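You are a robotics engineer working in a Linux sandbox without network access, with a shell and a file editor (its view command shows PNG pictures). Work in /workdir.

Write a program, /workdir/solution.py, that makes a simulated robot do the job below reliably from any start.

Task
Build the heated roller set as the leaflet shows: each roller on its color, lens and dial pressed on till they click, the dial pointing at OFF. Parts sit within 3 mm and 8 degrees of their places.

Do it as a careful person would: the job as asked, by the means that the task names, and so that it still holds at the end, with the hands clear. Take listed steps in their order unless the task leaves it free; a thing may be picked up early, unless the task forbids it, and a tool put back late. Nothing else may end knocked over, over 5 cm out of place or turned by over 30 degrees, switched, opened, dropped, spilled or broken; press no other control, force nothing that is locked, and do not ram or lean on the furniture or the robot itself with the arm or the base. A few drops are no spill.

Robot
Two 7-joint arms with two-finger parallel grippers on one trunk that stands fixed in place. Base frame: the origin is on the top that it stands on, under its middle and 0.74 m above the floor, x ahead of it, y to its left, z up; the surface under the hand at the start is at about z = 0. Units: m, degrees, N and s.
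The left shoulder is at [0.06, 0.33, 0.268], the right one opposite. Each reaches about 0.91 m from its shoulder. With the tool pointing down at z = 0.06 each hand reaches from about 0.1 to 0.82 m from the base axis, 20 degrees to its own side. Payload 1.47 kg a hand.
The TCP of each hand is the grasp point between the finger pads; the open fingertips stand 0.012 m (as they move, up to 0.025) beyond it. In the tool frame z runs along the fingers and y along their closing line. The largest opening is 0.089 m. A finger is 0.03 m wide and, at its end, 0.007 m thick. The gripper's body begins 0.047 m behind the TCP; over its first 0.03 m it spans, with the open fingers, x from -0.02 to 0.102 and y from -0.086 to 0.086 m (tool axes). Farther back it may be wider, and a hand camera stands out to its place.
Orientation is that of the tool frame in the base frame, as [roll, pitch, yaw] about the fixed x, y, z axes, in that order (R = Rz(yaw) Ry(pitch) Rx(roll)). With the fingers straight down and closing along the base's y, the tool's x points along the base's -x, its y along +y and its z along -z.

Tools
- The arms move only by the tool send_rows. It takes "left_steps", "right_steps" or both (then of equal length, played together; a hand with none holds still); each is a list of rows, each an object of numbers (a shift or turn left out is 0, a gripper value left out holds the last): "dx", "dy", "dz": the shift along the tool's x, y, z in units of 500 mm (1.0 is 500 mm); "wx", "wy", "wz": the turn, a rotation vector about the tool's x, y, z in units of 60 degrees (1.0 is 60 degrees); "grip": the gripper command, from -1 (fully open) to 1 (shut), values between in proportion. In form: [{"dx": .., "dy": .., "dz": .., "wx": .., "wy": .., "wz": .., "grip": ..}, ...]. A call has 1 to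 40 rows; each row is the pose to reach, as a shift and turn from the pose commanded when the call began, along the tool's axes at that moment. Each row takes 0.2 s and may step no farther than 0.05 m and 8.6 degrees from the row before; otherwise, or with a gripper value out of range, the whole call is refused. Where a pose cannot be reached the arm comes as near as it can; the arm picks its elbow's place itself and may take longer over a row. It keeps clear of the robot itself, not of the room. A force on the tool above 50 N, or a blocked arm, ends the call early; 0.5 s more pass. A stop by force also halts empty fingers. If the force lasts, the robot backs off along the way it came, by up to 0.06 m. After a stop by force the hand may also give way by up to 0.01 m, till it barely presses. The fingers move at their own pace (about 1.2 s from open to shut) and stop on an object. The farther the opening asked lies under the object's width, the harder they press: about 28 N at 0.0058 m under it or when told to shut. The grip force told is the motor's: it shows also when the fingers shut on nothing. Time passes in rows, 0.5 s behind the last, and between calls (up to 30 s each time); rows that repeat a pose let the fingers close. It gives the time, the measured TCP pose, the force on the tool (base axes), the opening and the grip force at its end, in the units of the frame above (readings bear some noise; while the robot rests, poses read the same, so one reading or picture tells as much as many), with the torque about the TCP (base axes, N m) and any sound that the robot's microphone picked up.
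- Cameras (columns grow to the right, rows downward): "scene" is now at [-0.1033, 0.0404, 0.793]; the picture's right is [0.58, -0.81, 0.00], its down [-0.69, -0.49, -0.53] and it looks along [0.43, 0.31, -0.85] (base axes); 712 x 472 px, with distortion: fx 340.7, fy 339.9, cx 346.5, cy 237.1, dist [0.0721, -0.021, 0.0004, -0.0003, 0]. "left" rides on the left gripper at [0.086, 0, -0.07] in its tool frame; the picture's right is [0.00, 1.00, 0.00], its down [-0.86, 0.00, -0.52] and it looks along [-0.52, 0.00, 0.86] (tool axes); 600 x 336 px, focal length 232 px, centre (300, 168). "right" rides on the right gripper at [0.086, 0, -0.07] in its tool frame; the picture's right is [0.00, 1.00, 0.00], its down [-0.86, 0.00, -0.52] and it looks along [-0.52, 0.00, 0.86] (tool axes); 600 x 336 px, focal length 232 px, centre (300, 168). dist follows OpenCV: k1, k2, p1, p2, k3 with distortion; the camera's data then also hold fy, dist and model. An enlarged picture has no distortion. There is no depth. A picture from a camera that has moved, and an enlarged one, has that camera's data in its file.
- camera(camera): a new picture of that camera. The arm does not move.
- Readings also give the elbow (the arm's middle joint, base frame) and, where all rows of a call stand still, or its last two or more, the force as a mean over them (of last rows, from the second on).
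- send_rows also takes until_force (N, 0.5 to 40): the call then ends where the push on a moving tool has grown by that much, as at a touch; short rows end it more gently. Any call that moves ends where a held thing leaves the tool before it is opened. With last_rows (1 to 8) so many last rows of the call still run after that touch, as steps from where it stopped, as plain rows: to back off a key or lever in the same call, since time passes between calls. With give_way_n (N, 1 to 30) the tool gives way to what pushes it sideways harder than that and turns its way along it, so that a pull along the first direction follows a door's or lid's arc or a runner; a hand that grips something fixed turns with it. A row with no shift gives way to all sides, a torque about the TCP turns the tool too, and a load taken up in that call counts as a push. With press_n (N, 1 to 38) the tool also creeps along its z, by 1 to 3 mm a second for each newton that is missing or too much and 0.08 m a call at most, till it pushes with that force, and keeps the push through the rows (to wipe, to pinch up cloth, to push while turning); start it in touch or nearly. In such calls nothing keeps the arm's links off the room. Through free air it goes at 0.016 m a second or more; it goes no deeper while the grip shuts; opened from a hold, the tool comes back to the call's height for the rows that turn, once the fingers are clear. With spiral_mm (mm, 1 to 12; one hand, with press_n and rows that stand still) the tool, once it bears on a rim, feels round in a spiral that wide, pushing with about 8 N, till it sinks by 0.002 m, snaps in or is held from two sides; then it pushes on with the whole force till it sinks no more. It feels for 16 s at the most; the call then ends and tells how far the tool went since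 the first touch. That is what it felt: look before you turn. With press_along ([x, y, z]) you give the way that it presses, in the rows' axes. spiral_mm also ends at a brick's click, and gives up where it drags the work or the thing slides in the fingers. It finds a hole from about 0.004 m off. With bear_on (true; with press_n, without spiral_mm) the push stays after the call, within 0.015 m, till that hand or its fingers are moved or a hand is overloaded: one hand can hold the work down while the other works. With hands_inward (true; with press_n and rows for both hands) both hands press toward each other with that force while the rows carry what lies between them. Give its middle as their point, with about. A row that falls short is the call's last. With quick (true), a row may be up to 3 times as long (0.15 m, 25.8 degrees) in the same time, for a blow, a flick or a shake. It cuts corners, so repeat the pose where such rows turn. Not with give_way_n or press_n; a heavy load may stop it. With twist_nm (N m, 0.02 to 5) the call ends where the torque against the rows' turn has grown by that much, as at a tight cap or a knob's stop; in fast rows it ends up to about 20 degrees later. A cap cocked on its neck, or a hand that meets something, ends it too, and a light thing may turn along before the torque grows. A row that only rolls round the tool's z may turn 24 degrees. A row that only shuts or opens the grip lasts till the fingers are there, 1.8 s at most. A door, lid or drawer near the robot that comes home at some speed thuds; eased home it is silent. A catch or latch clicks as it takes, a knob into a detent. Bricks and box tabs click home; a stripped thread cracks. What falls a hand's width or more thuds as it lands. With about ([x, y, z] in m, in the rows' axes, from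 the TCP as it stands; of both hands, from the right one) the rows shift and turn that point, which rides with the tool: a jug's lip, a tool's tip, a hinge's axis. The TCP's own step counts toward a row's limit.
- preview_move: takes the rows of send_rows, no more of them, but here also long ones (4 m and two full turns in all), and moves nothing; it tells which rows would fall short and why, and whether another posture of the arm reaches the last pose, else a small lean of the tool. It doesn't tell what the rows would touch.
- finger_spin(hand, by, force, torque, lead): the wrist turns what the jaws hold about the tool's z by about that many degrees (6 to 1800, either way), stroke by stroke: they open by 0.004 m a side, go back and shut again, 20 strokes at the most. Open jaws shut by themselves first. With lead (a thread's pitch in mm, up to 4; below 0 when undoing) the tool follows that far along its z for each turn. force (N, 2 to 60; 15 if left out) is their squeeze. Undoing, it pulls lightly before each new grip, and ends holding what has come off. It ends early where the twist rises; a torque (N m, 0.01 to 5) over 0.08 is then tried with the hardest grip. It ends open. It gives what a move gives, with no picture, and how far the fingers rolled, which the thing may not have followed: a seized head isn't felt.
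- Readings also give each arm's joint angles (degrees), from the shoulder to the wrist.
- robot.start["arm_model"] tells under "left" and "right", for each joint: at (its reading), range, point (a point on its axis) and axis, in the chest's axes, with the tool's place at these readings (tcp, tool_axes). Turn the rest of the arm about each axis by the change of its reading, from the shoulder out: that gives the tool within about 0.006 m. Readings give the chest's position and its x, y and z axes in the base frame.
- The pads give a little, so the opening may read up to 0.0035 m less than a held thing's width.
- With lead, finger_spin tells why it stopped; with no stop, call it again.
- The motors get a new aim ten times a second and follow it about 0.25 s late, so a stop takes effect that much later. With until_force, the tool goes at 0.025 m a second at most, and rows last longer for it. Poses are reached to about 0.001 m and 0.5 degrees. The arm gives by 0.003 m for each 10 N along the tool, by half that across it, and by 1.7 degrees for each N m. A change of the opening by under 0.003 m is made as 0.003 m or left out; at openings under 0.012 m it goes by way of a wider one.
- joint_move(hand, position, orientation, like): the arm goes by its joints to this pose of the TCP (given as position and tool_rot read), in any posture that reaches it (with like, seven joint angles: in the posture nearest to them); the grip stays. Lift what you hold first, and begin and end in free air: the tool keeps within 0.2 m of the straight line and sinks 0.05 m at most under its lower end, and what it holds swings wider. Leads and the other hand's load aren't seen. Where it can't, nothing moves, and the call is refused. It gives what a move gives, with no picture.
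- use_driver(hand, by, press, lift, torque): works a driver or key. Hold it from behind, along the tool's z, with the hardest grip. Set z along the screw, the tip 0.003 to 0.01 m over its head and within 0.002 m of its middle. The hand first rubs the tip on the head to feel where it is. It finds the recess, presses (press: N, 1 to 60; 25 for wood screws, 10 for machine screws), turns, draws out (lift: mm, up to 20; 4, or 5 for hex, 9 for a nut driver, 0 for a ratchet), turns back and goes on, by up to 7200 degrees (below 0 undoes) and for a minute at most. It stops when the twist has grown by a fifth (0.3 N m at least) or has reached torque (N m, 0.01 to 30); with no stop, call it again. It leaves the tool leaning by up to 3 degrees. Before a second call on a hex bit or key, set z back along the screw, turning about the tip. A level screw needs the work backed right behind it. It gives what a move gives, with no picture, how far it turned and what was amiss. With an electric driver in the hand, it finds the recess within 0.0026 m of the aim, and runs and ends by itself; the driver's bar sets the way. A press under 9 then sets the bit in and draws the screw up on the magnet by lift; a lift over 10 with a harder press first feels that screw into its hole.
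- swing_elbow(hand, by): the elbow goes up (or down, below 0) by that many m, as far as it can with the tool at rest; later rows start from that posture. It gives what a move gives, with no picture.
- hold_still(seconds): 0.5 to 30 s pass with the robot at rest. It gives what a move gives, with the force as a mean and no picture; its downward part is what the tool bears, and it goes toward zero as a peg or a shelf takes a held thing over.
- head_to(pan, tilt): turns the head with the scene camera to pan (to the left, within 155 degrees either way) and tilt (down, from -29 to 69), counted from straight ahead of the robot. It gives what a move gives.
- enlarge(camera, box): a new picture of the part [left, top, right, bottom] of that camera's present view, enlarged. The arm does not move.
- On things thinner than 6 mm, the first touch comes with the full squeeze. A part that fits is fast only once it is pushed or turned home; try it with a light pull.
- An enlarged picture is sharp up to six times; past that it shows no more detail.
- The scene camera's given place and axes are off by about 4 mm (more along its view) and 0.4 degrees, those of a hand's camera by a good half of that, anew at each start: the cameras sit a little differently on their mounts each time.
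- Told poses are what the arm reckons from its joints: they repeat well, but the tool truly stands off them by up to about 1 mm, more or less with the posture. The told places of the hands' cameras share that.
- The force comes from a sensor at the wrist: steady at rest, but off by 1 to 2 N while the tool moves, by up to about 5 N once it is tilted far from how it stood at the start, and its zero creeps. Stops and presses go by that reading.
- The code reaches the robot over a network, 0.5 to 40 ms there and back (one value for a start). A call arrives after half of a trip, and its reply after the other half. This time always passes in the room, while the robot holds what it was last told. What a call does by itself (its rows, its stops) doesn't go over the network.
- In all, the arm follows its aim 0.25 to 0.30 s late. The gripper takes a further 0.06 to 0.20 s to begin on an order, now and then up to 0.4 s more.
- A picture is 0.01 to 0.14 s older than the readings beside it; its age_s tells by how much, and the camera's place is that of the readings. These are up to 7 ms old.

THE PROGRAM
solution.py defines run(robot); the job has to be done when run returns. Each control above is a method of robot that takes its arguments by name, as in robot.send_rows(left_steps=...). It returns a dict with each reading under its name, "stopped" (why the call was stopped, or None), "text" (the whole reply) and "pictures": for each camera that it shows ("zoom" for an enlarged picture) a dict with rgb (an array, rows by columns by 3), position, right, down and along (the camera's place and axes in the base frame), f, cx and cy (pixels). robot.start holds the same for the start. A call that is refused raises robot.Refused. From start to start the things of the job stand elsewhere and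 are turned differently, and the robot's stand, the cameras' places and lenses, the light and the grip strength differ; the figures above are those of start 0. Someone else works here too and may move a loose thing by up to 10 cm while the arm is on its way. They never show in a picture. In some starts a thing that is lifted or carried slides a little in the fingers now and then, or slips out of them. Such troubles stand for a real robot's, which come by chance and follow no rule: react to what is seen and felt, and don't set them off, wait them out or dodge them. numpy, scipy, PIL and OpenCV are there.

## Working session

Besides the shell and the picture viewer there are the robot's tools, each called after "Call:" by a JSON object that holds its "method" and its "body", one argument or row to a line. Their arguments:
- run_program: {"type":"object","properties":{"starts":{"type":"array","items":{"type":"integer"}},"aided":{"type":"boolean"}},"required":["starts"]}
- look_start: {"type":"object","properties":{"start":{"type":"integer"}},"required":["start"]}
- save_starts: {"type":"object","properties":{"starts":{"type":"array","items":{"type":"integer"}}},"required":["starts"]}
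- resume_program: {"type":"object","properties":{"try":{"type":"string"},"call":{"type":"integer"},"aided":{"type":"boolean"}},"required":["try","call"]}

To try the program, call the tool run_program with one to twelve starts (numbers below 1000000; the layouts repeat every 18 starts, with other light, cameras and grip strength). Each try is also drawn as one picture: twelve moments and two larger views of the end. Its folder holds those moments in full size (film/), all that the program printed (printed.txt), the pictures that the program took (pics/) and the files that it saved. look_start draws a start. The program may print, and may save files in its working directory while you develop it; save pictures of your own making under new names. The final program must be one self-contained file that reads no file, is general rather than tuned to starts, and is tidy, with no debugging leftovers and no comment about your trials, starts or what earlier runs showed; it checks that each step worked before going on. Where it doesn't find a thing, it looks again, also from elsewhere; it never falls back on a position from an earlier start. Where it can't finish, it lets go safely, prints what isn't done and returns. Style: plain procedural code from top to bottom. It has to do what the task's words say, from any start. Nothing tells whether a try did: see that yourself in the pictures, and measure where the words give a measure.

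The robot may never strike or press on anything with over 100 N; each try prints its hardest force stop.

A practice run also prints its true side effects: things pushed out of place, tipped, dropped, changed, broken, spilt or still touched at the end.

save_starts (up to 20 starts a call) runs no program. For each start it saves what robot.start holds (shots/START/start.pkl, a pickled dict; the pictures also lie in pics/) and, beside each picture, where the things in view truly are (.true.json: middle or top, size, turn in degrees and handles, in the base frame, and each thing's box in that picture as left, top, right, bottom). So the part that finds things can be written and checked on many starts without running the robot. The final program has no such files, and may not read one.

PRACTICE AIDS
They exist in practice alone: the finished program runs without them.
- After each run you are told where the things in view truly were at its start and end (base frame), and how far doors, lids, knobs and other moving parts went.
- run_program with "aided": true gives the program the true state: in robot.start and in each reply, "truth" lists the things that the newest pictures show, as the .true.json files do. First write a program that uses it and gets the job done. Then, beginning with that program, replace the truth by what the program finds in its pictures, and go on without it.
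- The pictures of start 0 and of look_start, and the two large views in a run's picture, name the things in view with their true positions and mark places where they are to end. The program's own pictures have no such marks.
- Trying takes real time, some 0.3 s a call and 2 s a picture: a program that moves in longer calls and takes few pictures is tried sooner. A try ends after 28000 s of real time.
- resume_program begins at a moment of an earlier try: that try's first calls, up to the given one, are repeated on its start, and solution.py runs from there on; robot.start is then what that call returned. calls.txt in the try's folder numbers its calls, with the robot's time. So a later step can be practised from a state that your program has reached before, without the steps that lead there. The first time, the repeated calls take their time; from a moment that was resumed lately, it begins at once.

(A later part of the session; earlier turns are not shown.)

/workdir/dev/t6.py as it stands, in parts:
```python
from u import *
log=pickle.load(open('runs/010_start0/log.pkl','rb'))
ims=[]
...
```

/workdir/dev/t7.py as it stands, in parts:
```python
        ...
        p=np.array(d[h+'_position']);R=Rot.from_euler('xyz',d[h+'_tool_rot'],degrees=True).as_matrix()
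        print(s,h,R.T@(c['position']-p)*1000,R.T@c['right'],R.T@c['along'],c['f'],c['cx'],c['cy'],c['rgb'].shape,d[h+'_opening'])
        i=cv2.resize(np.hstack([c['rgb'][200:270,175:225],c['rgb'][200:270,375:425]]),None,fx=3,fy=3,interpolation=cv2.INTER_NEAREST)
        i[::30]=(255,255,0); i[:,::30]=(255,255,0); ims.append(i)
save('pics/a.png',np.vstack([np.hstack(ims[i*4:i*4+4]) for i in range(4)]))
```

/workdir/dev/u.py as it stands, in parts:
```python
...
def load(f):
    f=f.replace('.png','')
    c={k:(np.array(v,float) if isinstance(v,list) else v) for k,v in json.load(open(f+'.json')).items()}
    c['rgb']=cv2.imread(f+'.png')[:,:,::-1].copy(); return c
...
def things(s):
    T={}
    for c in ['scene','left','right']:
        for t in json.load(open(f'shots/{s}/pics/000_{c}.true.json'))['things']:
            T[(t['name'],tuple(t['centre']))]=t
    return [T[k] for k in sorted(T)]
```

```bash
mkdir -p /workdir/src; cd /workdir; cat > src/10_geom.py <<'E'
# ---------------------------------------------------------------------------
# Poses (4 x 4 matrices, metres) and camera geometry
# ---------------------------------------------------------------------------

def pose(p=(0, 0, 0), R=None):
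    T = np.eye(4)
    T[:3, 3] = p
    if R is not None:
        T[:3, :3] = R
    return T


def shift(x=0.0, y=0.0, z=0.0):
    return pose((x, y, z))


def turn(axis, degrees):
    return pose(R=Rotation.from_euler(axis, degrees, degrees=True).as_matrix())


def flat_pose(x, y, z, yaw=0.0):
    return shift(x, y, z) @ turn("z", yaw)


def apply(T, points):
    return np.asarray(points, float) @ T[:3, :3].T + T[:3, 3]


def unit(v):
    return v / np.maximum(norm(v, axis=-1, keepdims=True), 1e-12)


def yaw_of(T):
    return np.degrees(np.arctan2(T[1, 0], T[0, 0]))


def lean_of(T):
    return np.degrees(np.arccos(np.clip(T[2, 2], -1, 1)))


def wrap(angle, period=360):
    return (angle + period / 2) % period - period / 2


def gap(A, B):
    """Distance (m) and angle (degrees) between two poses."""
    return norm(A[:3, 3] - B[:3, 3]), np.degrees(Rotation.from_matrix(A[:3, :3].T @ B[:3, :3]).magnitude())


def project(view, points):
    """Pixel of each point; points behind the camera land far outside the picture."""
    c = apply(inv(view["T"]), points)
    uv = c[..., :2] / np.maximum(c[..., 2:], 1e-3) * view["f"] + view["centre"]
    return np.where(c[..., 2:] > 0.01, uv, -1e4)


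def rays(view, uv):
    xy = (np.asarray(uv, float) - view["centre"]) / view["f"]
    return np.concatenate([xy, np.ones_like(xy[..., :1])], -1) @ view["T"][:3, :3].T


def at_height(view, uv, z):
    """Where the rays through these pixels meet the level plane at z."""
    eye, d = view["T"][:3, 3], rays(view, uv)
    return eye + d * (z - eye[2]) / np.minimum(d[..., 2:], -1e-6)


def in_picture(view, uv, border=2):
    h, w = view["rgb"].shape[:2]
    return (uv[..., 0] > border) & (uv[..., 0] < w - 1 - border) & (uv[..., 1] > border) & (uv[..., 1] < h - 1 - border)


def sample(image, uv):
    uv = np.asarray(uv, np.float32)
    flat = uv.reshape(-1, 2)
    count = len(flat)
    grid = np.resize(flat, (count // 512 + 1, 512, 2))
    out = cv2.remap(image, grid, None, cv2.INTER_LINEAR)
    return out.reshape((-1,) + image.shape[2:])[:count].reshape(uv.shape[:-1] + image.shape[2:])


E
cat > dev/fc.py <<'E'
import sys; sys.path.insert(0,'dev')
import numpy as np, cv2, pickle, glob
from numpy.linalg import norm, inv
from scipy.spatial.transform import Rotation
from scipy.optimize import least_squares
np.set_printoptions(precision=3,suppress=True,linewidth=170)
exec(open('src/10_geom.py').read())
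MOUNT=pose((0.086,0,-0.07),np.array([[0,1,0],[-0.8557,0,-0.5175],[-0.5175,0,0.8557]]).T)
def lines(m,o,s):
    a,b,t0,t1,th,a2,dy,dz=m*1e-3
    t=t0 if o>0.08 else t1; h=o/2+dy
    L=[((-0.011,s*h,t),(0.011,s*h,t),(0,0,1),20), ((-a,s*h,t-0.005),(-a,s*h,t-0.034),(-1,0,0),30),
       ((b,s*(h+th),t-0.004),(b,s*(h+th),t-0.011),(0,s,0),12), ((a2,s*(h+0.003),t+dz),(a2,s*(h+0.0055),t+dz),(0,0,1),6)]
    return L
def curves(m,o):
    P=[];T=[];O=[];K=[]
    for s in(-1,1):
        for k,(A,B,out,n) in enumerate(lines(m,o,s)):
            P.append(np.linspace(A,B,n));T.append(np.tile(unit(np.subtract(B,A)),(n,1)));O.append(np.tile(out,(n,1)));K+= [k]*n
    return np.vstack(P),np.vstack(T),np.vstack(O),np.array(K)
def cam(x): return MOUNT@pose(x[:3]*1e-3,Rotation.from_rotvec(x[3:],degrees=True).as_matrix())
def measure(v,m,reach):
    P,T,O,K=curves(m,v['o']); uv=project(v,P); t=unit(project(v,P+1e-4*T)-uv); n=t[:,::-1]*[1,-1]
    n*=np.sign(np.sum(n*(project(v,P+1e-4*O)-uv),1))[:,None]
    s=np.arange(-reach-1,reach+1.1,0.5); pr=sample(v['g'],uv[:,None]+s[:,None]*n[:,None])
    g=(pr[:,2:]-pr[:,:-2])*(np.minimum(pr[:,2:],pr[:,:-2])<v['dark']*3+20); i=np.clip(np.argmax(g,1),1,g.shape[1]-2); r=np.arange(len(i))
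    a,b,c=g[r,i-1],g[r,i],g[r,i+1]; off=s[1:-1][i]+0.5*np.clip(0.5*(a-c)/np.minimum(a-2*b+c,-1e-6),-1,1)
    ok=(b>6)&in_picture(v,uv,4)
    return uv+off[:,None]*n,n,ok
cams=[]
for d in sorted(glob.glob('runs/011_start*')):
    log=pickle.load(open(d+'/log.pkl','rb'))
    for hand in('left','right'):
        vs=[]
        for tag,h,S,c in log:
            if h==hand:
                g=cv2.GaussianBlur(c['rgb'].astype(np.float32).mean(2),(0,0),1)
                vs.append(dict(rgb=c['rgb'],g=g,dark=np.percentile(g,10),f=c['f'],centre=np.array([c['cx'],c['cy']])-0.5,o=S[h+'_opening']))
        cams.append(vs)
m=np.array([15.5,16,12,24.5,6.5,14,0,0.3]);X=np.zeros((len(cams),6))
for it,reach in enumerate([30,20,12,6,4,3,3]):
    obs=[]
    for vs,x in zip(cams,X):
        for v in vs: v['T']=cam(x)
        obs.append([measure(v,m,reach) for v in vs])
    def res1(k,x,m):
        r=[]
        for v,(e,n,ok) in zip(cams[k],obs[k]):
            v['T']=cam(x); d=np.sum((project(v,curves(m,v['o'])[0])-e)*n,1)[ok]; c=max(reach/6,0.4); r.append(np.sign(d)*np.sqrt(np.log1p((d/c)**2)))
        return np.concatenate(r+[x/[2,2,2,.25,.25,.25]])
    if it<2:
        for k in range(len(cams)): X[k]=least_squares(lambda x:res1(k,x,m),X[k]).x
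    else:
        from scipy.sparse import lil_matrix
        ns=[len(res1(k,X[k],m)) for k in range(len(cams))]; sp=lil_matrix((sum(ns),8+X.size)); o=0
        for k,n in enumerate(ns): sp[o:o+n,:8]=1; sp[o:o+n,8+6*k:14+6*k]=1; o+=n
        f=lambda z:np.concatenate([res1(k,z[8+6*k:14+6*k],z[:8]) for k in range(len(cams))])
        z=np.r_[m,X.ravel()]
        from scipy.optimize._numdiff import approx_derivative
        for _ in range(6):
            J=approx_derivative(f,z,method='2-point',sparsity=sp,abs_step=1e-5).toarray(); z=z-np.linalg.solve(J.T@J+1e-3*np.eye(len(z)),J.T@f(z))
        m=z[:8];X=z[8:].reshape(-1,6)
    print(reach,m,X.mean(0),X.std(0))
print(X)
ims=[]
for k in (0,1,9):
  for v,(e,n,ok) in zip(cams[k],obs[k]):
    v['T']=cam(X[k]); i=v['rgb'].copy(); uv=project(v,curves(m,v['o'])[0]); d=np.sum((uv-e)*n,1); print(np.median(abs(d[ok])),ok.mean())
    for p,o,dd in zip(uv,ok,d): cv2.circle(i,tuple(np.round(p).astype(int)),1,(0,255,0) if o and abs(dd)<0.5 else (255,0,0),-1)
    ims.append(i)
cv2.imwrite('pics/a.png',np.vstack([np.hstack(ims[i*3:i*3+3]) for i in range(3)])[:,:,::-1])
E
time python3 dev/fc.py
```

```text
30 [15.5 16.  12.  24.5  6.5 14.   0.   0.3] [ 0.403  0.149  1.416 -0.006  0.02   0.023] [1.568 1.468 2.108 0.062 0.091 0.096]
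20 [15.5 16.  12.  24.5  6.5 14.   0.   0.3] [ 0.401  0.144  1.488 -0.033  0.021  0.018] [1.569 1.469 2.202 0.058 0.095 0.095]
12 [14.579 16.129 11.038 23.546  6.865 15.554  0.093 -0.643] [ 0.436 -0.02  -0.012  0.002  0.008  0.018] [1.597 1.482 2.227 0.09  0.126 0.103]
6 [14.555 16.141 11.052 23.59   6.87  15.451  0.096 -0.503] [ 0.426 -0.026 -0.015  0.015  0.012  0.016] [1.597 1.522 2.237 0.137 0.161 0.108]
4 [14.577 16.123 11.057 23.599  6.868 15.419  0.095 -0.484] [ 0.423 -0.003 -0.     0.02   0.013  0.016] [1.588 1.533 2.234 0.158 0.181 0.108]
3 [14.56  16.122 11.051 23.567  6.874 15.538  0.09  -0.613] [ 0.418 -0.004  0.002  0.022  0.015  0.017] [1.575 1.533 2.228 0.164 0.19  0.109]
3 [14.583 16.108 11.063 23.599  6.871 15.467  0.093 -0.55 ] [0.417 0.014 0.013 0.026 0.015 0.016] [1.588 1.529 2.234 0.159 0.189 0.109]
[[ 1.59  -3.218 -4.553 -0.184  0.08   0.11 ]
 [ 2.421 -1.127 -2.132 -0.085  0.031 -0.046]
 [-1.163  2.605 -1.215  0.085  0.024  0.194]
 [ 0.748  0.422  1.301  0.244 -0.301  0.04 ]
 [ 1.256  3.214 -2.716  0.106  0.096 -0.151]
 [-1.312  0.698  1.877  0.202 -0.147  0.077]
 [-1.121  0.331 -1.068 -0.015  0.104 -0.006]
 [-0.026  1.927 -0.174 -0.105 -0.123  0.176]
 [ 1.816 -1.468 -0.489  0.045  0.137 -0.106]
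 [ 0.291  0.82   3.093 -0.07  -0.33   0.141]
 [ 1.241  0.216 -0.265 -0.013  0.359 -0.05 ]
 [-1.145  1.742  2.923 -0.296 -0.178 -0.066]
 [ 1.318  0.15  -2.648 -0.311  0.317  0.052]
 [-2.159 -1.069  4.072 -0.053 -0.15  -0.168]
 [ 1.802 -1.391 -0.009  0.126  0.128 -0.035]
 [-1.136 -2.071 -2.558  0.01  -0.222 -0.135]
 [ 1.581 -1.921  2.284  0.093  0.29  -0.075]
 [ 1.174  1.892  1.012 -0.054  0.171  0.188]
 [ 3.4    0.115  3.212  0.208 -0.007 -0.02 ]
 [ 2.16  -0.416 -0.446 -0.028  0.026  0.029]
 [-0.338  0.555  0.357  0.262  0.115  0.049]
 [ 0.403 -0.72  -3.328 -0.026 -0.175 -0.01 ]
 [-3.446  0.183  1.659  0.219  0.241 -0.009]
 [ 0.654 -1.123  0.122  0.271 -0.114  0.207]]
0.1592588738362307 0.39705882352941174
0.1406717382184312 0.4117647058823529
0.6574115169625114 0.9264705882352942
0.16701861365258233 0.22058823529411764
0.1330338813851675 0.4117647058823529
0.21435549790152092 1.0
0.15070491464210994 0.3235294117647059
0.23660501587555588 0.40441176470588236
0.19839116618138194 0.9779411764705882
real	0m10.888s
user	0m14.437s
sys	0m0.188s
```

```bash
cd /workdir; ls; ls dev src runs | head -80; cat src/10_geom.py; cat dev/base0.py
```

```text
dev
pics
runs
shots
solution.py
src
start0
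tab.py
dev:
base0.py
caps.py
fc.py
k0.py
mont.py
t1.py
t2.py
t3.py
t4.py
t5.py
t6.py
t7.py
u.py

runs:
002_start1
003_start0
004_start0
005_start0
006_start0
008_start0
009_start0
010_start0
011_start0
011_start1
011_start10
011_start11
011_start2
011_start3
011_start4
011_start5
011_start6
011_start7
011_start8
011_start9

src:
10_geom.py
# ---------------------------------------------------------------------------
# Poses (4 x 4 matrices, metres) and camera geometry
# ---------------------------------------------------------------------------

def pose(p=(0, 0, 0), R=None):
    T = np.eye(4)
    T[:3, 3] = p
    if R is not None:
        T[:3, :3] = R
    return T


def shift(x=0.0, y=0.0, z=0.0):
    return pose((x, y, z))


def turn(axis, degrees):
    return pose(R=Rotation.from_euler(axis, degrees, degrees=True).as_matrix())


def flat_pose(x, y, z, yaw=0.0):
    return shift(x, y, z) @ turn("z", yaw)


def apply(T, points):
    return np.asarray(points, float) @ T[:3, :3].T + T[:3, 3]


def unit(v):
    return v / np.maximum(norm(v, axis=-1, keepdims=True), 1e-12)


def yaw_of(T):
    return np.degrees(np.arctan2(T[1, 0], T[0, 0]))


def lean_of(T):
    return np.degrees(np.arccos(np.clip(T[2, 2], -1, 1)))


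def wrap(angle, period=360):
    return (angle + period / 2) % period - period / 2


def gap(A, B):
    """Distance (m) and angle (degrees) between two poses."""
    return norm(A[:3, 3] - B[:3, 3]), np.degrees(Rotation.from_matrix(A[:3, :3].T @ B[:3, :3]).magnitude())


def project(view, points):
    """Pixel of each point; points behind the camera land far outside the picture."""
    c = apply(inv(view["T"]), points)
    uv = c[..., :2] / np.maximum(c[..., 2:], 1e-3) * view["f"] + view["centre"]
    return np.where(c[..., 2:] > 0.01, uv, -1e4)


def rays(view, uv):
    xy = (np.asarray(uv, float) - view["centre"]) / view["f"]
    return np.concatenate([xy, np.ones_like(xy[..., :1])], -1) @ view["T"][:3, :3].T


def at_height(view, uv, z):
    """Where the rays through these pixels meet the level plane at z."""
    eye, d = view["T"][:3, 3], rays(view, uv)
    return eye + d * (z - eye[2]) / np.minimum(d[..., 2:], -1e-6)


def in_picture(view, uv, border=2):
    h, w = view["rgb"].shape[:2]
    return (uv[..., 0] > border) & (uv[..., 0] < w - 1 - border) & (uv[..., 1] > border) & (uv[..., 1] < h - 1 - border)


def sample(image, uv):
    uv = np.asarray(uv, np.float32)
    flat = uv.reshape(-1, 2)
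    count = len(flat)
    grid = np.resize(flat, (count // 512 + 1, 512, 2))
    out = cv2.remap(image, grid, None, cv2.INTER_LINEAR)
    return out.reshape((-1,) + image.shape[2:])[:count].reshape(uv.shape[:-1] + image.shape[2:])


import numpy as np, time, pickle
from scipy.spatial.transform import Rotation as Rot
S={}
def note(r):
    for k,v in r.items():
        if k.startswith(('left_','right_')) or k=='t': S[k]=v
    return r
def pose(h):
    return np.array(S[h+'_position']), Rot.from_euler('xyz',S[h+'_tool_rot'],degrees=True).as_matrix()
def down(yaw, tilt=0):
    # camera on the side given by yaw (direction of tool x); tilt>0 leans fingers toward tool x
    return Rot.from_euler('z',yaw,degrees=True).as_matrix()@np.diag([1.,-1,-1])@Rot.from_euler('y',tilt,degrees=True).as_matrix()
def rows_to(h,p,R,step=0.04,turn=8,grip=None,nmin=1):
    p0,R0=pose(h)
    d=R0.T@(np.array(p)-p0); w=Rot.from_matrix(R0.T@R).as_rotvec(degrees=True)
    n=int(max(nmin,np.ceil(np.linalg.norm(d)/step),np.ceil(np.linalg.norm(w)/turn)))
    out=[]
    for i in range(1,n+1):
        a=i/n
        row=dict(zip(['dx','dy','dz','wx','wy','wz'],map(float,list(a*d/0.5)+list(a*w/60))))
        if grip is not None: row['grip']=grip
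        out.append(row)
    return out
def go(robot,h,p,R,**kw):
    extra={k:kw.pop(k) for k in list(kw) if k not in('step','turn','grip','nmin')}
    return note(robot.send_rows(**{h+'_steps':rows_to(h,p,R,**kw)},**extra))
def show(r):
    print({k:v for k,v in r.items() if k not in('pictures','text','truth','arm_model')}, list(r.get('pictures',{})))
def proj(c,P):
    d=np.array(P)-c['position']; z=d@c['along']
    return np.array([c['cx']+c['f']*(d@c['right'])/z, c['cy']+c['f']*(d@c['down'])/z])
def handcam(h):
    p,R=pose(h)
    return dict(position=p+R@[0.086,0,-0.07],right=R@[0,1,0],down=R@[-0.856,0,-0.517],along=R@[-0.517,0,0.856],f=232.3,cx=300,cy=168)
def zoom(robot,h,P,k=6):
    u,v=proj(handcam(h),P)
    w,hh=300/k,168/k
    u=min(max(u,w),600-w); v=min(max(v,hh),336-hh)
    return robot.enlarge(camera=h,box=[int(u-w),int(v-hh),int(u-w)+int(2*w),int(v-hh)+int(2*hh)])['pictures']['zoom']
def look(robot,h,P,yaw,tilt,dist,off=-10):
    R=down(yaw,tilt)
    a=np.radians(31.1+off)
    ray=R@[-np.sin(a),0,np.cos(a)]
    p=np.array(P)-ray*dist-R@[0.086,0,-0.07]
    r=go(robot,h,p,R)
    if r['stopped'] or np.linalg.norm(pose(h)[0]-p)>0.003: print('short',h,P,yaw,tilt,r['stopped'],pose(h)[0]-p)
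def eul(R): return [float(x) for x in Rot.from_matrix(R).as_euler('xyz',degrees=True)]
def jm(robot,h,p,R,**kw):
    try:
        t0=S['t']
        r=note(robot.joint_move(hand=h,position=list(map(float,p)),orientation=eul(R),**kw)); print('jm',h,np.round(p,3),r['stopped'],round(S['t']-t0,1),S[h+'_position'],S[h+'_joint angles'],kw)
        return True
    except robot.Refused as e: print('refused',p,e)
PTS=np.array([[0,0,0],[0,0,0],[0,0,.293],[.0525,0,.293],[-.025,0,.6355],[-.025,0,.6355],[-.101,0,.7325],[-.101,0,.8823]])
def fk(h,q):
    sg=-1 if h=='left' else 1
    R=np.eye(3);t=np.array([.06,-.33*sg,.268]);out=[]
    for j in range(7):
        a=np.array([0,0,sg]) if j%2==0 else np.array([0,1,0])
        Rj=Rot.from_rotvec(np.radians(q[j])*a).as_matrix()
        t=t+R@(PTS[j]-Rj@PTS[j]);R=R@Rj;out.append((R,t))
    return R@PTS[7]+t,R@np.diag([-1.,-1,1]),out
def jq(robot,h,q):
    p,R,_=fk(h,q); return jm(robot,h,p,R,like=list(map(float,q)))
def campose(pos,along,dn):
    along=np.array(along,float);along/=np.linalg.norm(along);dn=np.array(dn,float);dn-=along*(dn@along);dn/=np.linalg.norm(dn)
    C=np.array([np.cross(dn,along),dn,along]).T
    M=np.array([[0,1,0],[-0.856,0,-0.517],[-0.517,0,0.856]]).T
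    R=C@M.T; R=Rot.from_matrix(R).as_matrix()
    return np.array(pos)-R@[0.086,0,-0.07],R
```

```bash
cd /workdir; cat dev/u.py; cat dev/fc.py; cat dev/caps.py; cat solution.py | tail -40
```

```text
import json,pickle,glob,sys,os
import numpy as np, cv2
from scipy.spatial.transform import Rotation as Rot
np.set_printoptions(precision=4,suppress=True,linewidth=170)
def load(f):
    f=f.replace('.png','')
    c={k:(np.array(v,float) if isinstance(v,list) else v) for k,v in json.load(open(f+'.json')).items()}
    c['rgb']=cv2.imread(f+'.png')[:,:,::-1].copy(); return c
def proj(c,P):
    d=np.array(P,float)-c['position']; z=d@c['along']
    x,y=(d@c['right'])/z,(d@c['down'])/z
    if 'dist' in c:
        k1,k2,p1,p2,k3=c['dist']; r=x*x+y*y; g=1+k1*r+k2*r*r+k3*r**3
        x,y=x*g+2*p1*x*y+p2*(r+2*x*x), y*g+p1*(r+2*y*y)+2*p2*x*y
    return np.stack([c['cx']+c['f']*x, c['cy']+c.get('fy',c['f'])*y],-1)
def ray(c,uv):
    uv=np.array(uv,float)
    x,y=(uv[...,0]-c['cx'])/c['f'],(uv[...,1]-c['cy'])/c.get('fy',c['f'])
    if 'dist' in c:
        k1,k2,p1,p2,k3=c['dist']; x0,y0=x,y
        for _ in range(8):
            r=x*x+y*y; g=1+k1*r+k2*r*r+k3*r**3; x,y=x0/g,y0/g
    return x[...,None]*c['right']+y[...,None]*c['down']+c['along']
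def onz(c,uv,z):
    d=ray(c,uv); return c['position']+d*((z-c['position'][2])/d[...,2])[...,None]
def tri(obs):
    A=np.zeros((3,3));b=np.zeros(3)
    for c,uv in obs:
        d=ray(c,uv);d/=np.linalg.norm(d);M=np.eye(3)-np.outer(d,d);A+=M;b+=M@c['position']
    return np.linalg.solve(A,b)
def ortho(c,x0,x1,y0,y1,z,res):
    xs=np.arange(x1,x0,-res);ys=np.arange(y1,y0,-res)
    X,Y=np.meshgrid(xs,ys,indexing='ij'); P=np.stack([X,Y,X*0+z],-1)
    uv=proj(c,P).astype(np.float32); uv[(P-c['position'])@c['along']<0.02]=-9
    return cv2.remap(c['rgb'],uv[...,0],uv[...,1],cv2.INTER_LINEAR)
def save(f,rgb): cv2.imwrite(f,np.ascontiguousarray(rgb[:,:,::-1]))
def things(s):
    T={}
    for c in ['scene','left','right']:
        for t in json.load(open(f'shots/{s}/pics/000_{c}.true.json'))['things']:
            T[(t['name'],tuple(t['centre']))]=t
    return [T[k] for k in sorted(T)]
import sys; sys.path.insert(0,'dev')
import numpy as np, cv2, pickle, glob
from numpy.linalg import norm, inv
from scipy.spatial.transform import Rotation
from scipy.optimize import least_squares
np.set_printoptions(precision=3,suppress=True,linewidth=170)
exec(open('src/10_geom.py').read())
MOUNT=pose((0.086,0,-0.07),np.array([[0,1,0],[-0.8557,0,-0.5175],[-0.5175,0,0.8557]]).T)
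def lines(m,o,s):
    a,b,t0,t1,th,a2,dy,dz=m*1e-3
    t=t0 if o>0.08 else t1; h=o/2+dy
    L=[((-0.011,s*h,t),(0.011,s*h,t),(0,0,1),20), ((-a,s*h,t-0.005),(-a,s*h,t-0.034),(-1,0,0),30),
       ((b,s*(h+th),t-0.004),(b,s*(h+th),t-0.011),(0,s,0),12), ((a2,s*(h+0.003),t+dz),(a2,s*(h+0.0055),t+dz),(0,0,1),6)]
    return L
def curves(m,o):
    P=[];T=[];O=[];K=[]
    for s in(-1,1):
        for k,(A,B,out,n) in enumerate(lines(m,o,s)):
            P.append(np.linspace(A,B,n));T.append(np.tile(unit(np.subtract(B,A)),(n,1)));O.append(np.tile(out,(n,1)));K+= [k]*n
    return np.vstack(P),np.vstack(T),np.vstack(O),np.array(K)
def cam(x): return MOUNT@pose(x[:3]*1e-3,Rotation.from_rotvec(x[3:],degrees=True).as_matrix())
def measure(v,m,reach):
    P,T,O,K=curves(m,v['o']); uv=project(v,P); t=unit(project(v,P+1e-4*T)-uv); n=t[:,::-1]*[1,-1]
    n*=np.sign(np.sum(n*(project(v,P+1e-4*O)-uv),1))[:,None]
    s=np.arange(-reach-1,reach+1.1,0.5); pr=sample(v['g'],uv[:,None]+s[:,None]*n[:,None])
    g=(pr[:,2:]-pr[:,:-2])*(np.minimum(pr[:,2:],pr[:,:-2])<v['dark']*3+20); i=np.clip(np.argmax(g,1),1,g.shape[1]-2); r=np.arange(len(i))
    a,b,c=g[r,i-1],g[r,i],g[r,i+1]; off=s[1:-1][i]+0.5*np.clip(0.5*(a-c)/np.minimum(a-2*b+c,-1e-6),-1,1)
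    ok=(b>6)&in_picture(v,uv,4)
    return uv+off[:,None]*n,n,ok
cams=[]
for d in sorted(glob.glob('runs/011_start*')):
    log=pickle.load(open(d+'/log.pkl','rb'))
    for hand in('left','right'):
        vs=[]
        for tag,h,S,c in log:
            if h==hand:
                g=cv2.GaussianBlur(c['rgb'].astype(np.float32).mean(2),(0,0),1)
                vs.append(dict(rgb=c['rgb'],g=g,dark=np.percentile(g,10),f=c['f'],centre=np.array([c['cx'],c['cy']])-0.5,o=S[h+'_opening']))
        cams.append(vs)
m=np.array([15.5,16,12,24.5,6.5,14,0,0.3]);X=np.zeros((len(cams),6))
for it,reach in enumerate([30,20,12,6,4,3,3]):
    obs=[]
    for vs,x in zip(cams,X):
        for v in vs: v['T']=cam(x)
        obs.append([measure(v,m,reach) for v in vs])
    def res1(k,x,m):
        r=[]
        for v,(e,n,ok) in zip(cams[k],obs[k]):
            v['T']=cam(x); d=np.sum((project(v,curves(m,v['o'])[0])-e)*n,1)[ok]; c=max(reach/6,0.4); r.append(np.sign(d)*np.sqrt(np.log1p((d/c)**2)))
        return np.concatenate(r+[x/[2,2,2,.25,.25,.25]])
    if it<2:
        for k in range(len(cams)): X[k]=least_squares(lambda x:res1(k,x,m),X[k]).x
    else:
        from scipy.sparse import lil_matrix
        ns=[len(res1(k,X[k],m)) for k in range(len(cams))]; sp=lil_matrix((sum(ns),8+X.size)); o=0
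        for k,n in enumerate(ns): sp[o:o+n,:8]=1; sp[o:o+n,8+6*k:14+6*k]=1; o+=n
        f=lambda z:np.concatenate([res1(k,z[8+6*k:14+6*k],z[:8]) for k in range(len(cams))])
        z=np.r_[m,X.ravel()]
        from scipy.optimize._numdiff import approx_derivative
        for _ in range(6):
            J=approx_derivative(f,z,method='2-point',sparsity=sp,abs_step=1e-5).toarray(); z=z-np.linalg.solve(J.T@J+1e-3*np.eye(len(z)),J.T@f(z))
        m=z[:8];X=z[8:].reshape(-1,6)
    print(reach,m,X.mean(0),X.std(0))
print(X)
ims=[]
for k in (0,1,9):
  for v,(e,n,ok) in zip(cams[k],obs[k]):
    v['T']=cam(X[k]); i=v['rgb'].copy(); uv=project(v,curves(m,v['o'])[0]); d=np.sum((uv-e)*n,1); print(np.median(abs(d[ok])),ok.mean())
    for p,o,dd in zip(uv,ok,d): cv2.circle(i,tuple(np.round(p).astype(int)),1,(0,255,0) if o and abs(dd)<0.5 else (255,0,0),-1)
    ims.append(i)
cv2.imwrite('pics/a.png',np.vstack([np.hstack(ims[i*3:i*3+3]) for i in range(3)])[:,:,::-1])
CAPS=[(-1,(0,0,-.25),(0,0,-.10),.048),
(0,(0,.005,-.06),(0,.015,0),.05),(0,(0,.015,0),(0,-.04,0),.05),
(1,(0,-.08,0),(0,-.08,.115),.048),(1,(0,-.08,.115),(0,0,.125),.045),(1,(0,0,.125),(0,0,.2),.045),
(2,(0,0,.2),(.0525,0,.293),.047),(2,(.0525,0,.293),(.0525,.07,.293),.045),
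(3,(.0525,.07,.293),(-.025,.07,.385),.043),(3,(-.025,.07,.385),(-.025,0,.39),.043),(3,(-.025,0,.39),(-.025,0,.46),.043),
(4,(-.025,0,.46),(-.025,0,.52),.042),(4,(-.02,.03,.55),(-.025,.055,.6355),.04),
(5,(-.025,0,.6355),(-.101,0,.63),.042),(5,(-.101,0,.63),(-.101,0,.70),.04)]
    ray=R@[-np.sin(a),0,np.cos(a)]
    p=np.array(P)-ray*dist-R@[0.086,0,-0.07]
    r=go(robot,h,p,R)
    if r['stopped'] or np.linalg.norm(pose(h)[0]-p)>0.003: print('short',h,P,yaw,tilt,r['stopped'],pose(h)[0]-p)
def eul(R): return [float(x) for x in Rot.from_matrix(R).as_euler('xyz',degrees=True)]
def jm(robot,h,p,R,**kw):
    try:
        t0=S['t']
        r=note(robot.joint_move(hand=h,position=list(map(float,p)),orientation=eul(R),**kw)); print('jm',h,np.round(p,3),r['stopped'],round(S['t']-t0,1),S[h+'_position'],S[h+'_joint angles'],kw)
        return True
    except robot.Refused as e: print('refused',p,e)
PTS=np.array([[0,0,0],[0,0,0],[0,0,.293],[.0525,0,.293],[-.025,0,.6355],[-.025,0,.6355],[-.101,0,.7325],[-.101,0,.8823]])
def fk(h,q):
    sg=-1 if h=='left' else 1
    R=np.eye(3);t=np.array([.06,-.33*sg,.268]);out=[]
    for j in range(7):
        a=np.array([0,0,sg]) if j%2==0 else np.array([0,1,0])
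        Rj=Rot.from_rotvec(np.radians(q[j])*a).as_matrix()
        t=t+R@(PTS[j]-Rj@PTS[j]);R=R@Rj;out.append((R,t))
    return R@PTS[7]+t,R@np.diag([-1.,-1,1]),out
def jq(robot,h,q):
    p,R,_=fk(h,q); return jm(robot,h,p,R,like=list(map(float,q)))
def campose(pos,along,dn):
    along=np.array(along,float);along/=np.linalg.norm(along);dn=np.array(dn,float);dn-=along*(dn@along);dn/=np.linalg.norm(dn)
    C=np.array([np.cross(dn,along),dn,along]).T
    M=np.array([[0,1,0],[-0.856,0,-0.517],[-0.517,0,0.856]]).T
    R=C@M.T; R=Rot.from_matrix(R).as_matrix()
    return np.array(pos)-R@[0.086,0,-0.07],R
def run(robot):
    note(robot.start)
    log=[]
    def shot(h,box=None,tag=''):
        r=robot.camera(camera=h) if box is None else robot.enlarge(camera=h,box=box)
        log.append((tag,h,dict(S),list(r['pictures'].values())[0]))
    for g in (-1,0.3):
        note(robot.send_rows(left_steps=[{'grip':g}],right_steps=[{'grip':g}])); note(robot.hold_still(seconds=0.5))
        for h in ['left','right']:
            for u in ([195,405] if g<0 else [300]):
                shot(h,[u-100,184,u+100,296],'finger')
    pickle.dump(log,open('log.pkl','wb'))
```

View /workdir/start0/pics/000_scene.png

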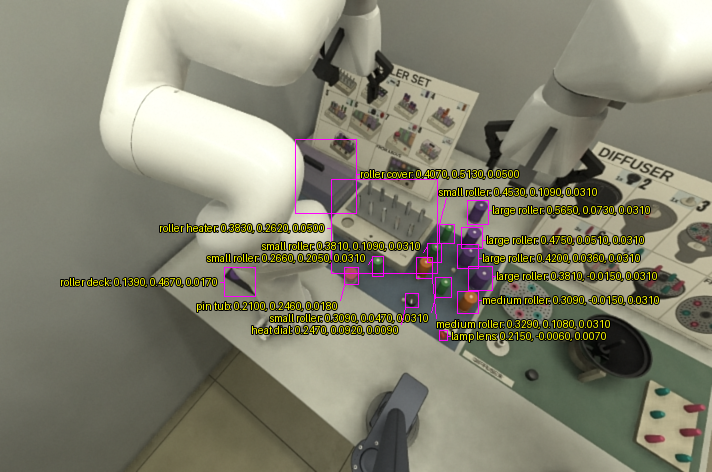

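```bash
cd /workdir; ls pics; for r in 003 005 006; do echo $r; ls runs/${r}_start0/pics | grep png | tr '\n' ' '; echo; done; cat dev/mont.py; python3 -c "
import sys; sys.path.insert(0,'dev')
from u import *
for t in things(0): print(t)
"
```

```text
a.png
leaf.png
m0.png
m1.png
m2.png
003
000_left.png 000_right.png 000_scene.png 001_zoom.png 002_zoom.png 003_zoom.png 004_zoom.png 005_zoom.png 006_zoom.png 007_zoom.png 
005
000_left.png 000_right.png 000_scene.png 003_zoom.png 004_zoom.png 005_zoom.png 006_zoom.png 009_zoom.png 010_zoom.png 012_zoom.png 013_zoom.png 017_zoom.png 018_zoom.png 019_right.png 021_zoom.png 022_zoom.png 023_right.png 024_zoom.png 025_zoom.png 026_zoom.png 
006
000_left.png 000_right.png 000_scene.png 004_right.png 005_zoom.png 007_right.png 008_zoom.png 012_zoom.png 013_left.png 015_right.png 017_right.png 021_left.png 023_left.png 024_zoom.png 027_left.png 028_zoom.png 030_left.png 
import cv2,sys,glob,numpy as np
out=sys.argv[1]; cols=int(sys.argv[2]); fs=sys.argv[3:]
ims=[cv2.imread(f) for f in fs]
H=max(i.shape[0] for i in ims); W=max(i.shape[1] for i in ims)
rows=(len(ims)+cols-1)//cols
can=np.zeros((rows*H,cols*W,3),np.uint8)
for k,i in enumerate(ims):
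    y,x=k//cols*H,k%cols*W
    can[y:y+i.shape[0],x:x+i.shape[1]]=i
    cv2.putText(can,fs[k].split('/')[-1][:-4],(x+3,y+14),0,0.5,(0,255,255),1)
cv2.imwrite(out,can)
{'name': 'heat dial', 'centre': [0.247, 0.092, 0.009], 'size': [0.028, 0.028, 0.017], 'yaw': 108.0, 'tilt': 0, 'foot_top_z': [0.0, 0.017]}
{'name': 'lamp lens', 'centre': [0.215, -0.006, 0.007], 'size': [0.014, 0.014, 0.02], 'yaw': 56.0, 'tilt': 90, 'foot_top_z': [0.0, 0.014]}
{'name': 'large roller', 'centre': [0.381, -0.015, 0.031], 'size': [0.035, 0.035, 0.062], 'yaw': -90.0, 'tilt': 0, 'foot_top_z': [0.0, 0.062], 'box': [256, 69, 282, 99]}
{'name': 'large roller', 'centre': [0.42, 0.036, 0.031], 'size': [0.035, 0.035, 0.062], 'yaw': -89.0, 'tilt': 0, 'foot_top_z': [0.0, 0.062], 'box': [290, 92, 312, 123]}
{'name': 'large roller', 'centre': [0.475, 0.051, 0.031], 'size': [0.035, 0.035, 0.062], 'yaw': -87.0, 'tilt': 0, 'foot_top_z': [0.0, 0.062], 'box': [300, 122, 320, 153]}
{'name': 'large roller', 'centre': [0.565, 0.073, 0.031], 'size': [0.035, 0.035, 0.062], 'yaw': -96.0, 'tilt': 0, 'foot_top_z': [0.0, 0.062], 'box': [310, 163, 329, 194]}
{'name': 'medium roller', 'centre': [0.309, -0.015, 0.031], 'size': [0.029, 0.029, 0.062], 'yaw': -90.0, 'tilt': 0, 'foot_top_z': [0.0, 0.062], 'box': [253, 20, 278, 45]}
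{'name': 'medium roller', 'centre': [0.329, 0.108, 0.031], 'size': [0.029, 0.029, 0.062], 'yaw': 94.0, 'tilt': 0, 'foot_top_z': [0.0, 0.062], 'box': [337, 36, 364, 61]}
{'name': 'pin tub', 'centre': [0.21, 0.246, 0.018], 'size': [0.033, 0.033, 0.035], 'yaw': 66.0, 'tilt': 0, 'foot_top_z': [0.0, 0.035]}
{'name': 'roller cover', 'centre': [0.407, 0.513, 0.05], 'size': [0.22, 0.112, 0.099], 'yaw': -92.0, 'tilt': 0, 'foot_top_z': [0.0, 0.099], 'box': [499, 60, 600, 142]}
{'name': 'roller deck', 'centre': [0.139, 0.467, 0.017], 'size': [0.212, 0.104, 0.026], 'yaw': -176.0, 'tilt': 2, 'foot_top_z': [0.0, 0.034]}
{'name': 'roller heater', 'centre': [0.383, 0.262, 0.05], 'size': [0.236, 0.172, 0.1], 'yaw': -90.0, 'tilt': 0, 'foot_top_z': [0.0, 0.1], 'box': [357, 22, 543, 137]}
{'name': 'small roller', 'centre': [0.266, 0.205, 0.031], 'size': [0.023, 0.023, 0.062], 'yaw': -64.0, 'tilt': 0, 'foot_top_z': [0.0, 0.062], 'box': [408, 0, 441, 8]}
{'name': 'small roller', 'centre': [0.309, 0.047, 0.031], 'size': [0.023, 0.023, 0.062], 'yaw': -90.0, 'tilt': 0, 'foot_top_z': [0.0, 0.062], 'box': [301, 23, 318, 42]}
{'name': 'small roller', 'centre': [0.381, 0.109, 0.031], 'size': [0.023, 0.023, 0.062], 'yaw': -90.0, 'tilt': 0, 'foot_top_z': [0.0, 0.062], 'box': [336, 73, 357, 95]}
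{'name': 'small roller', 'centre': [0.453, 0.109, 0.031], 'size': [0.023, 0.023, 0.062], 'yaw': -90.0, 'tilt': 0, 'foot_top_z': [0.0, 0.062], 'box': [333, 114, 351, 138]}
```

```bash
cd /workdir; p=runs/005_start0/pics; python3 dev/mont.py pics/m0.png 3 $p/003_zoom.png $p/004_zoom.png $p/005_zoom.png $p/006_zoom.png $p/009_zoom.png $p/010_zoom.png $p/012_zoom.png $p/013_zoom.png $p/017_zoom.png $p/018_zoom.png $p/019_right.png $p/021_zoom.png $p/022_zoom.png $p/023_right.png $p/024_zoom.png; p=runs/006_start0/pics;  python3 dev/mont.py pics/m1.png 3 $p/004_right.png $p/005_zoom.png $p/007_right.png $p/008_zoom.png $p/012_zoom.png $p/013_left.png $p/021_left.png $p/023_left.png $p/024_zoom.png $p/027_left.png $p/028_zoom.png $p/030_left.png
```

```text
(no output)
```

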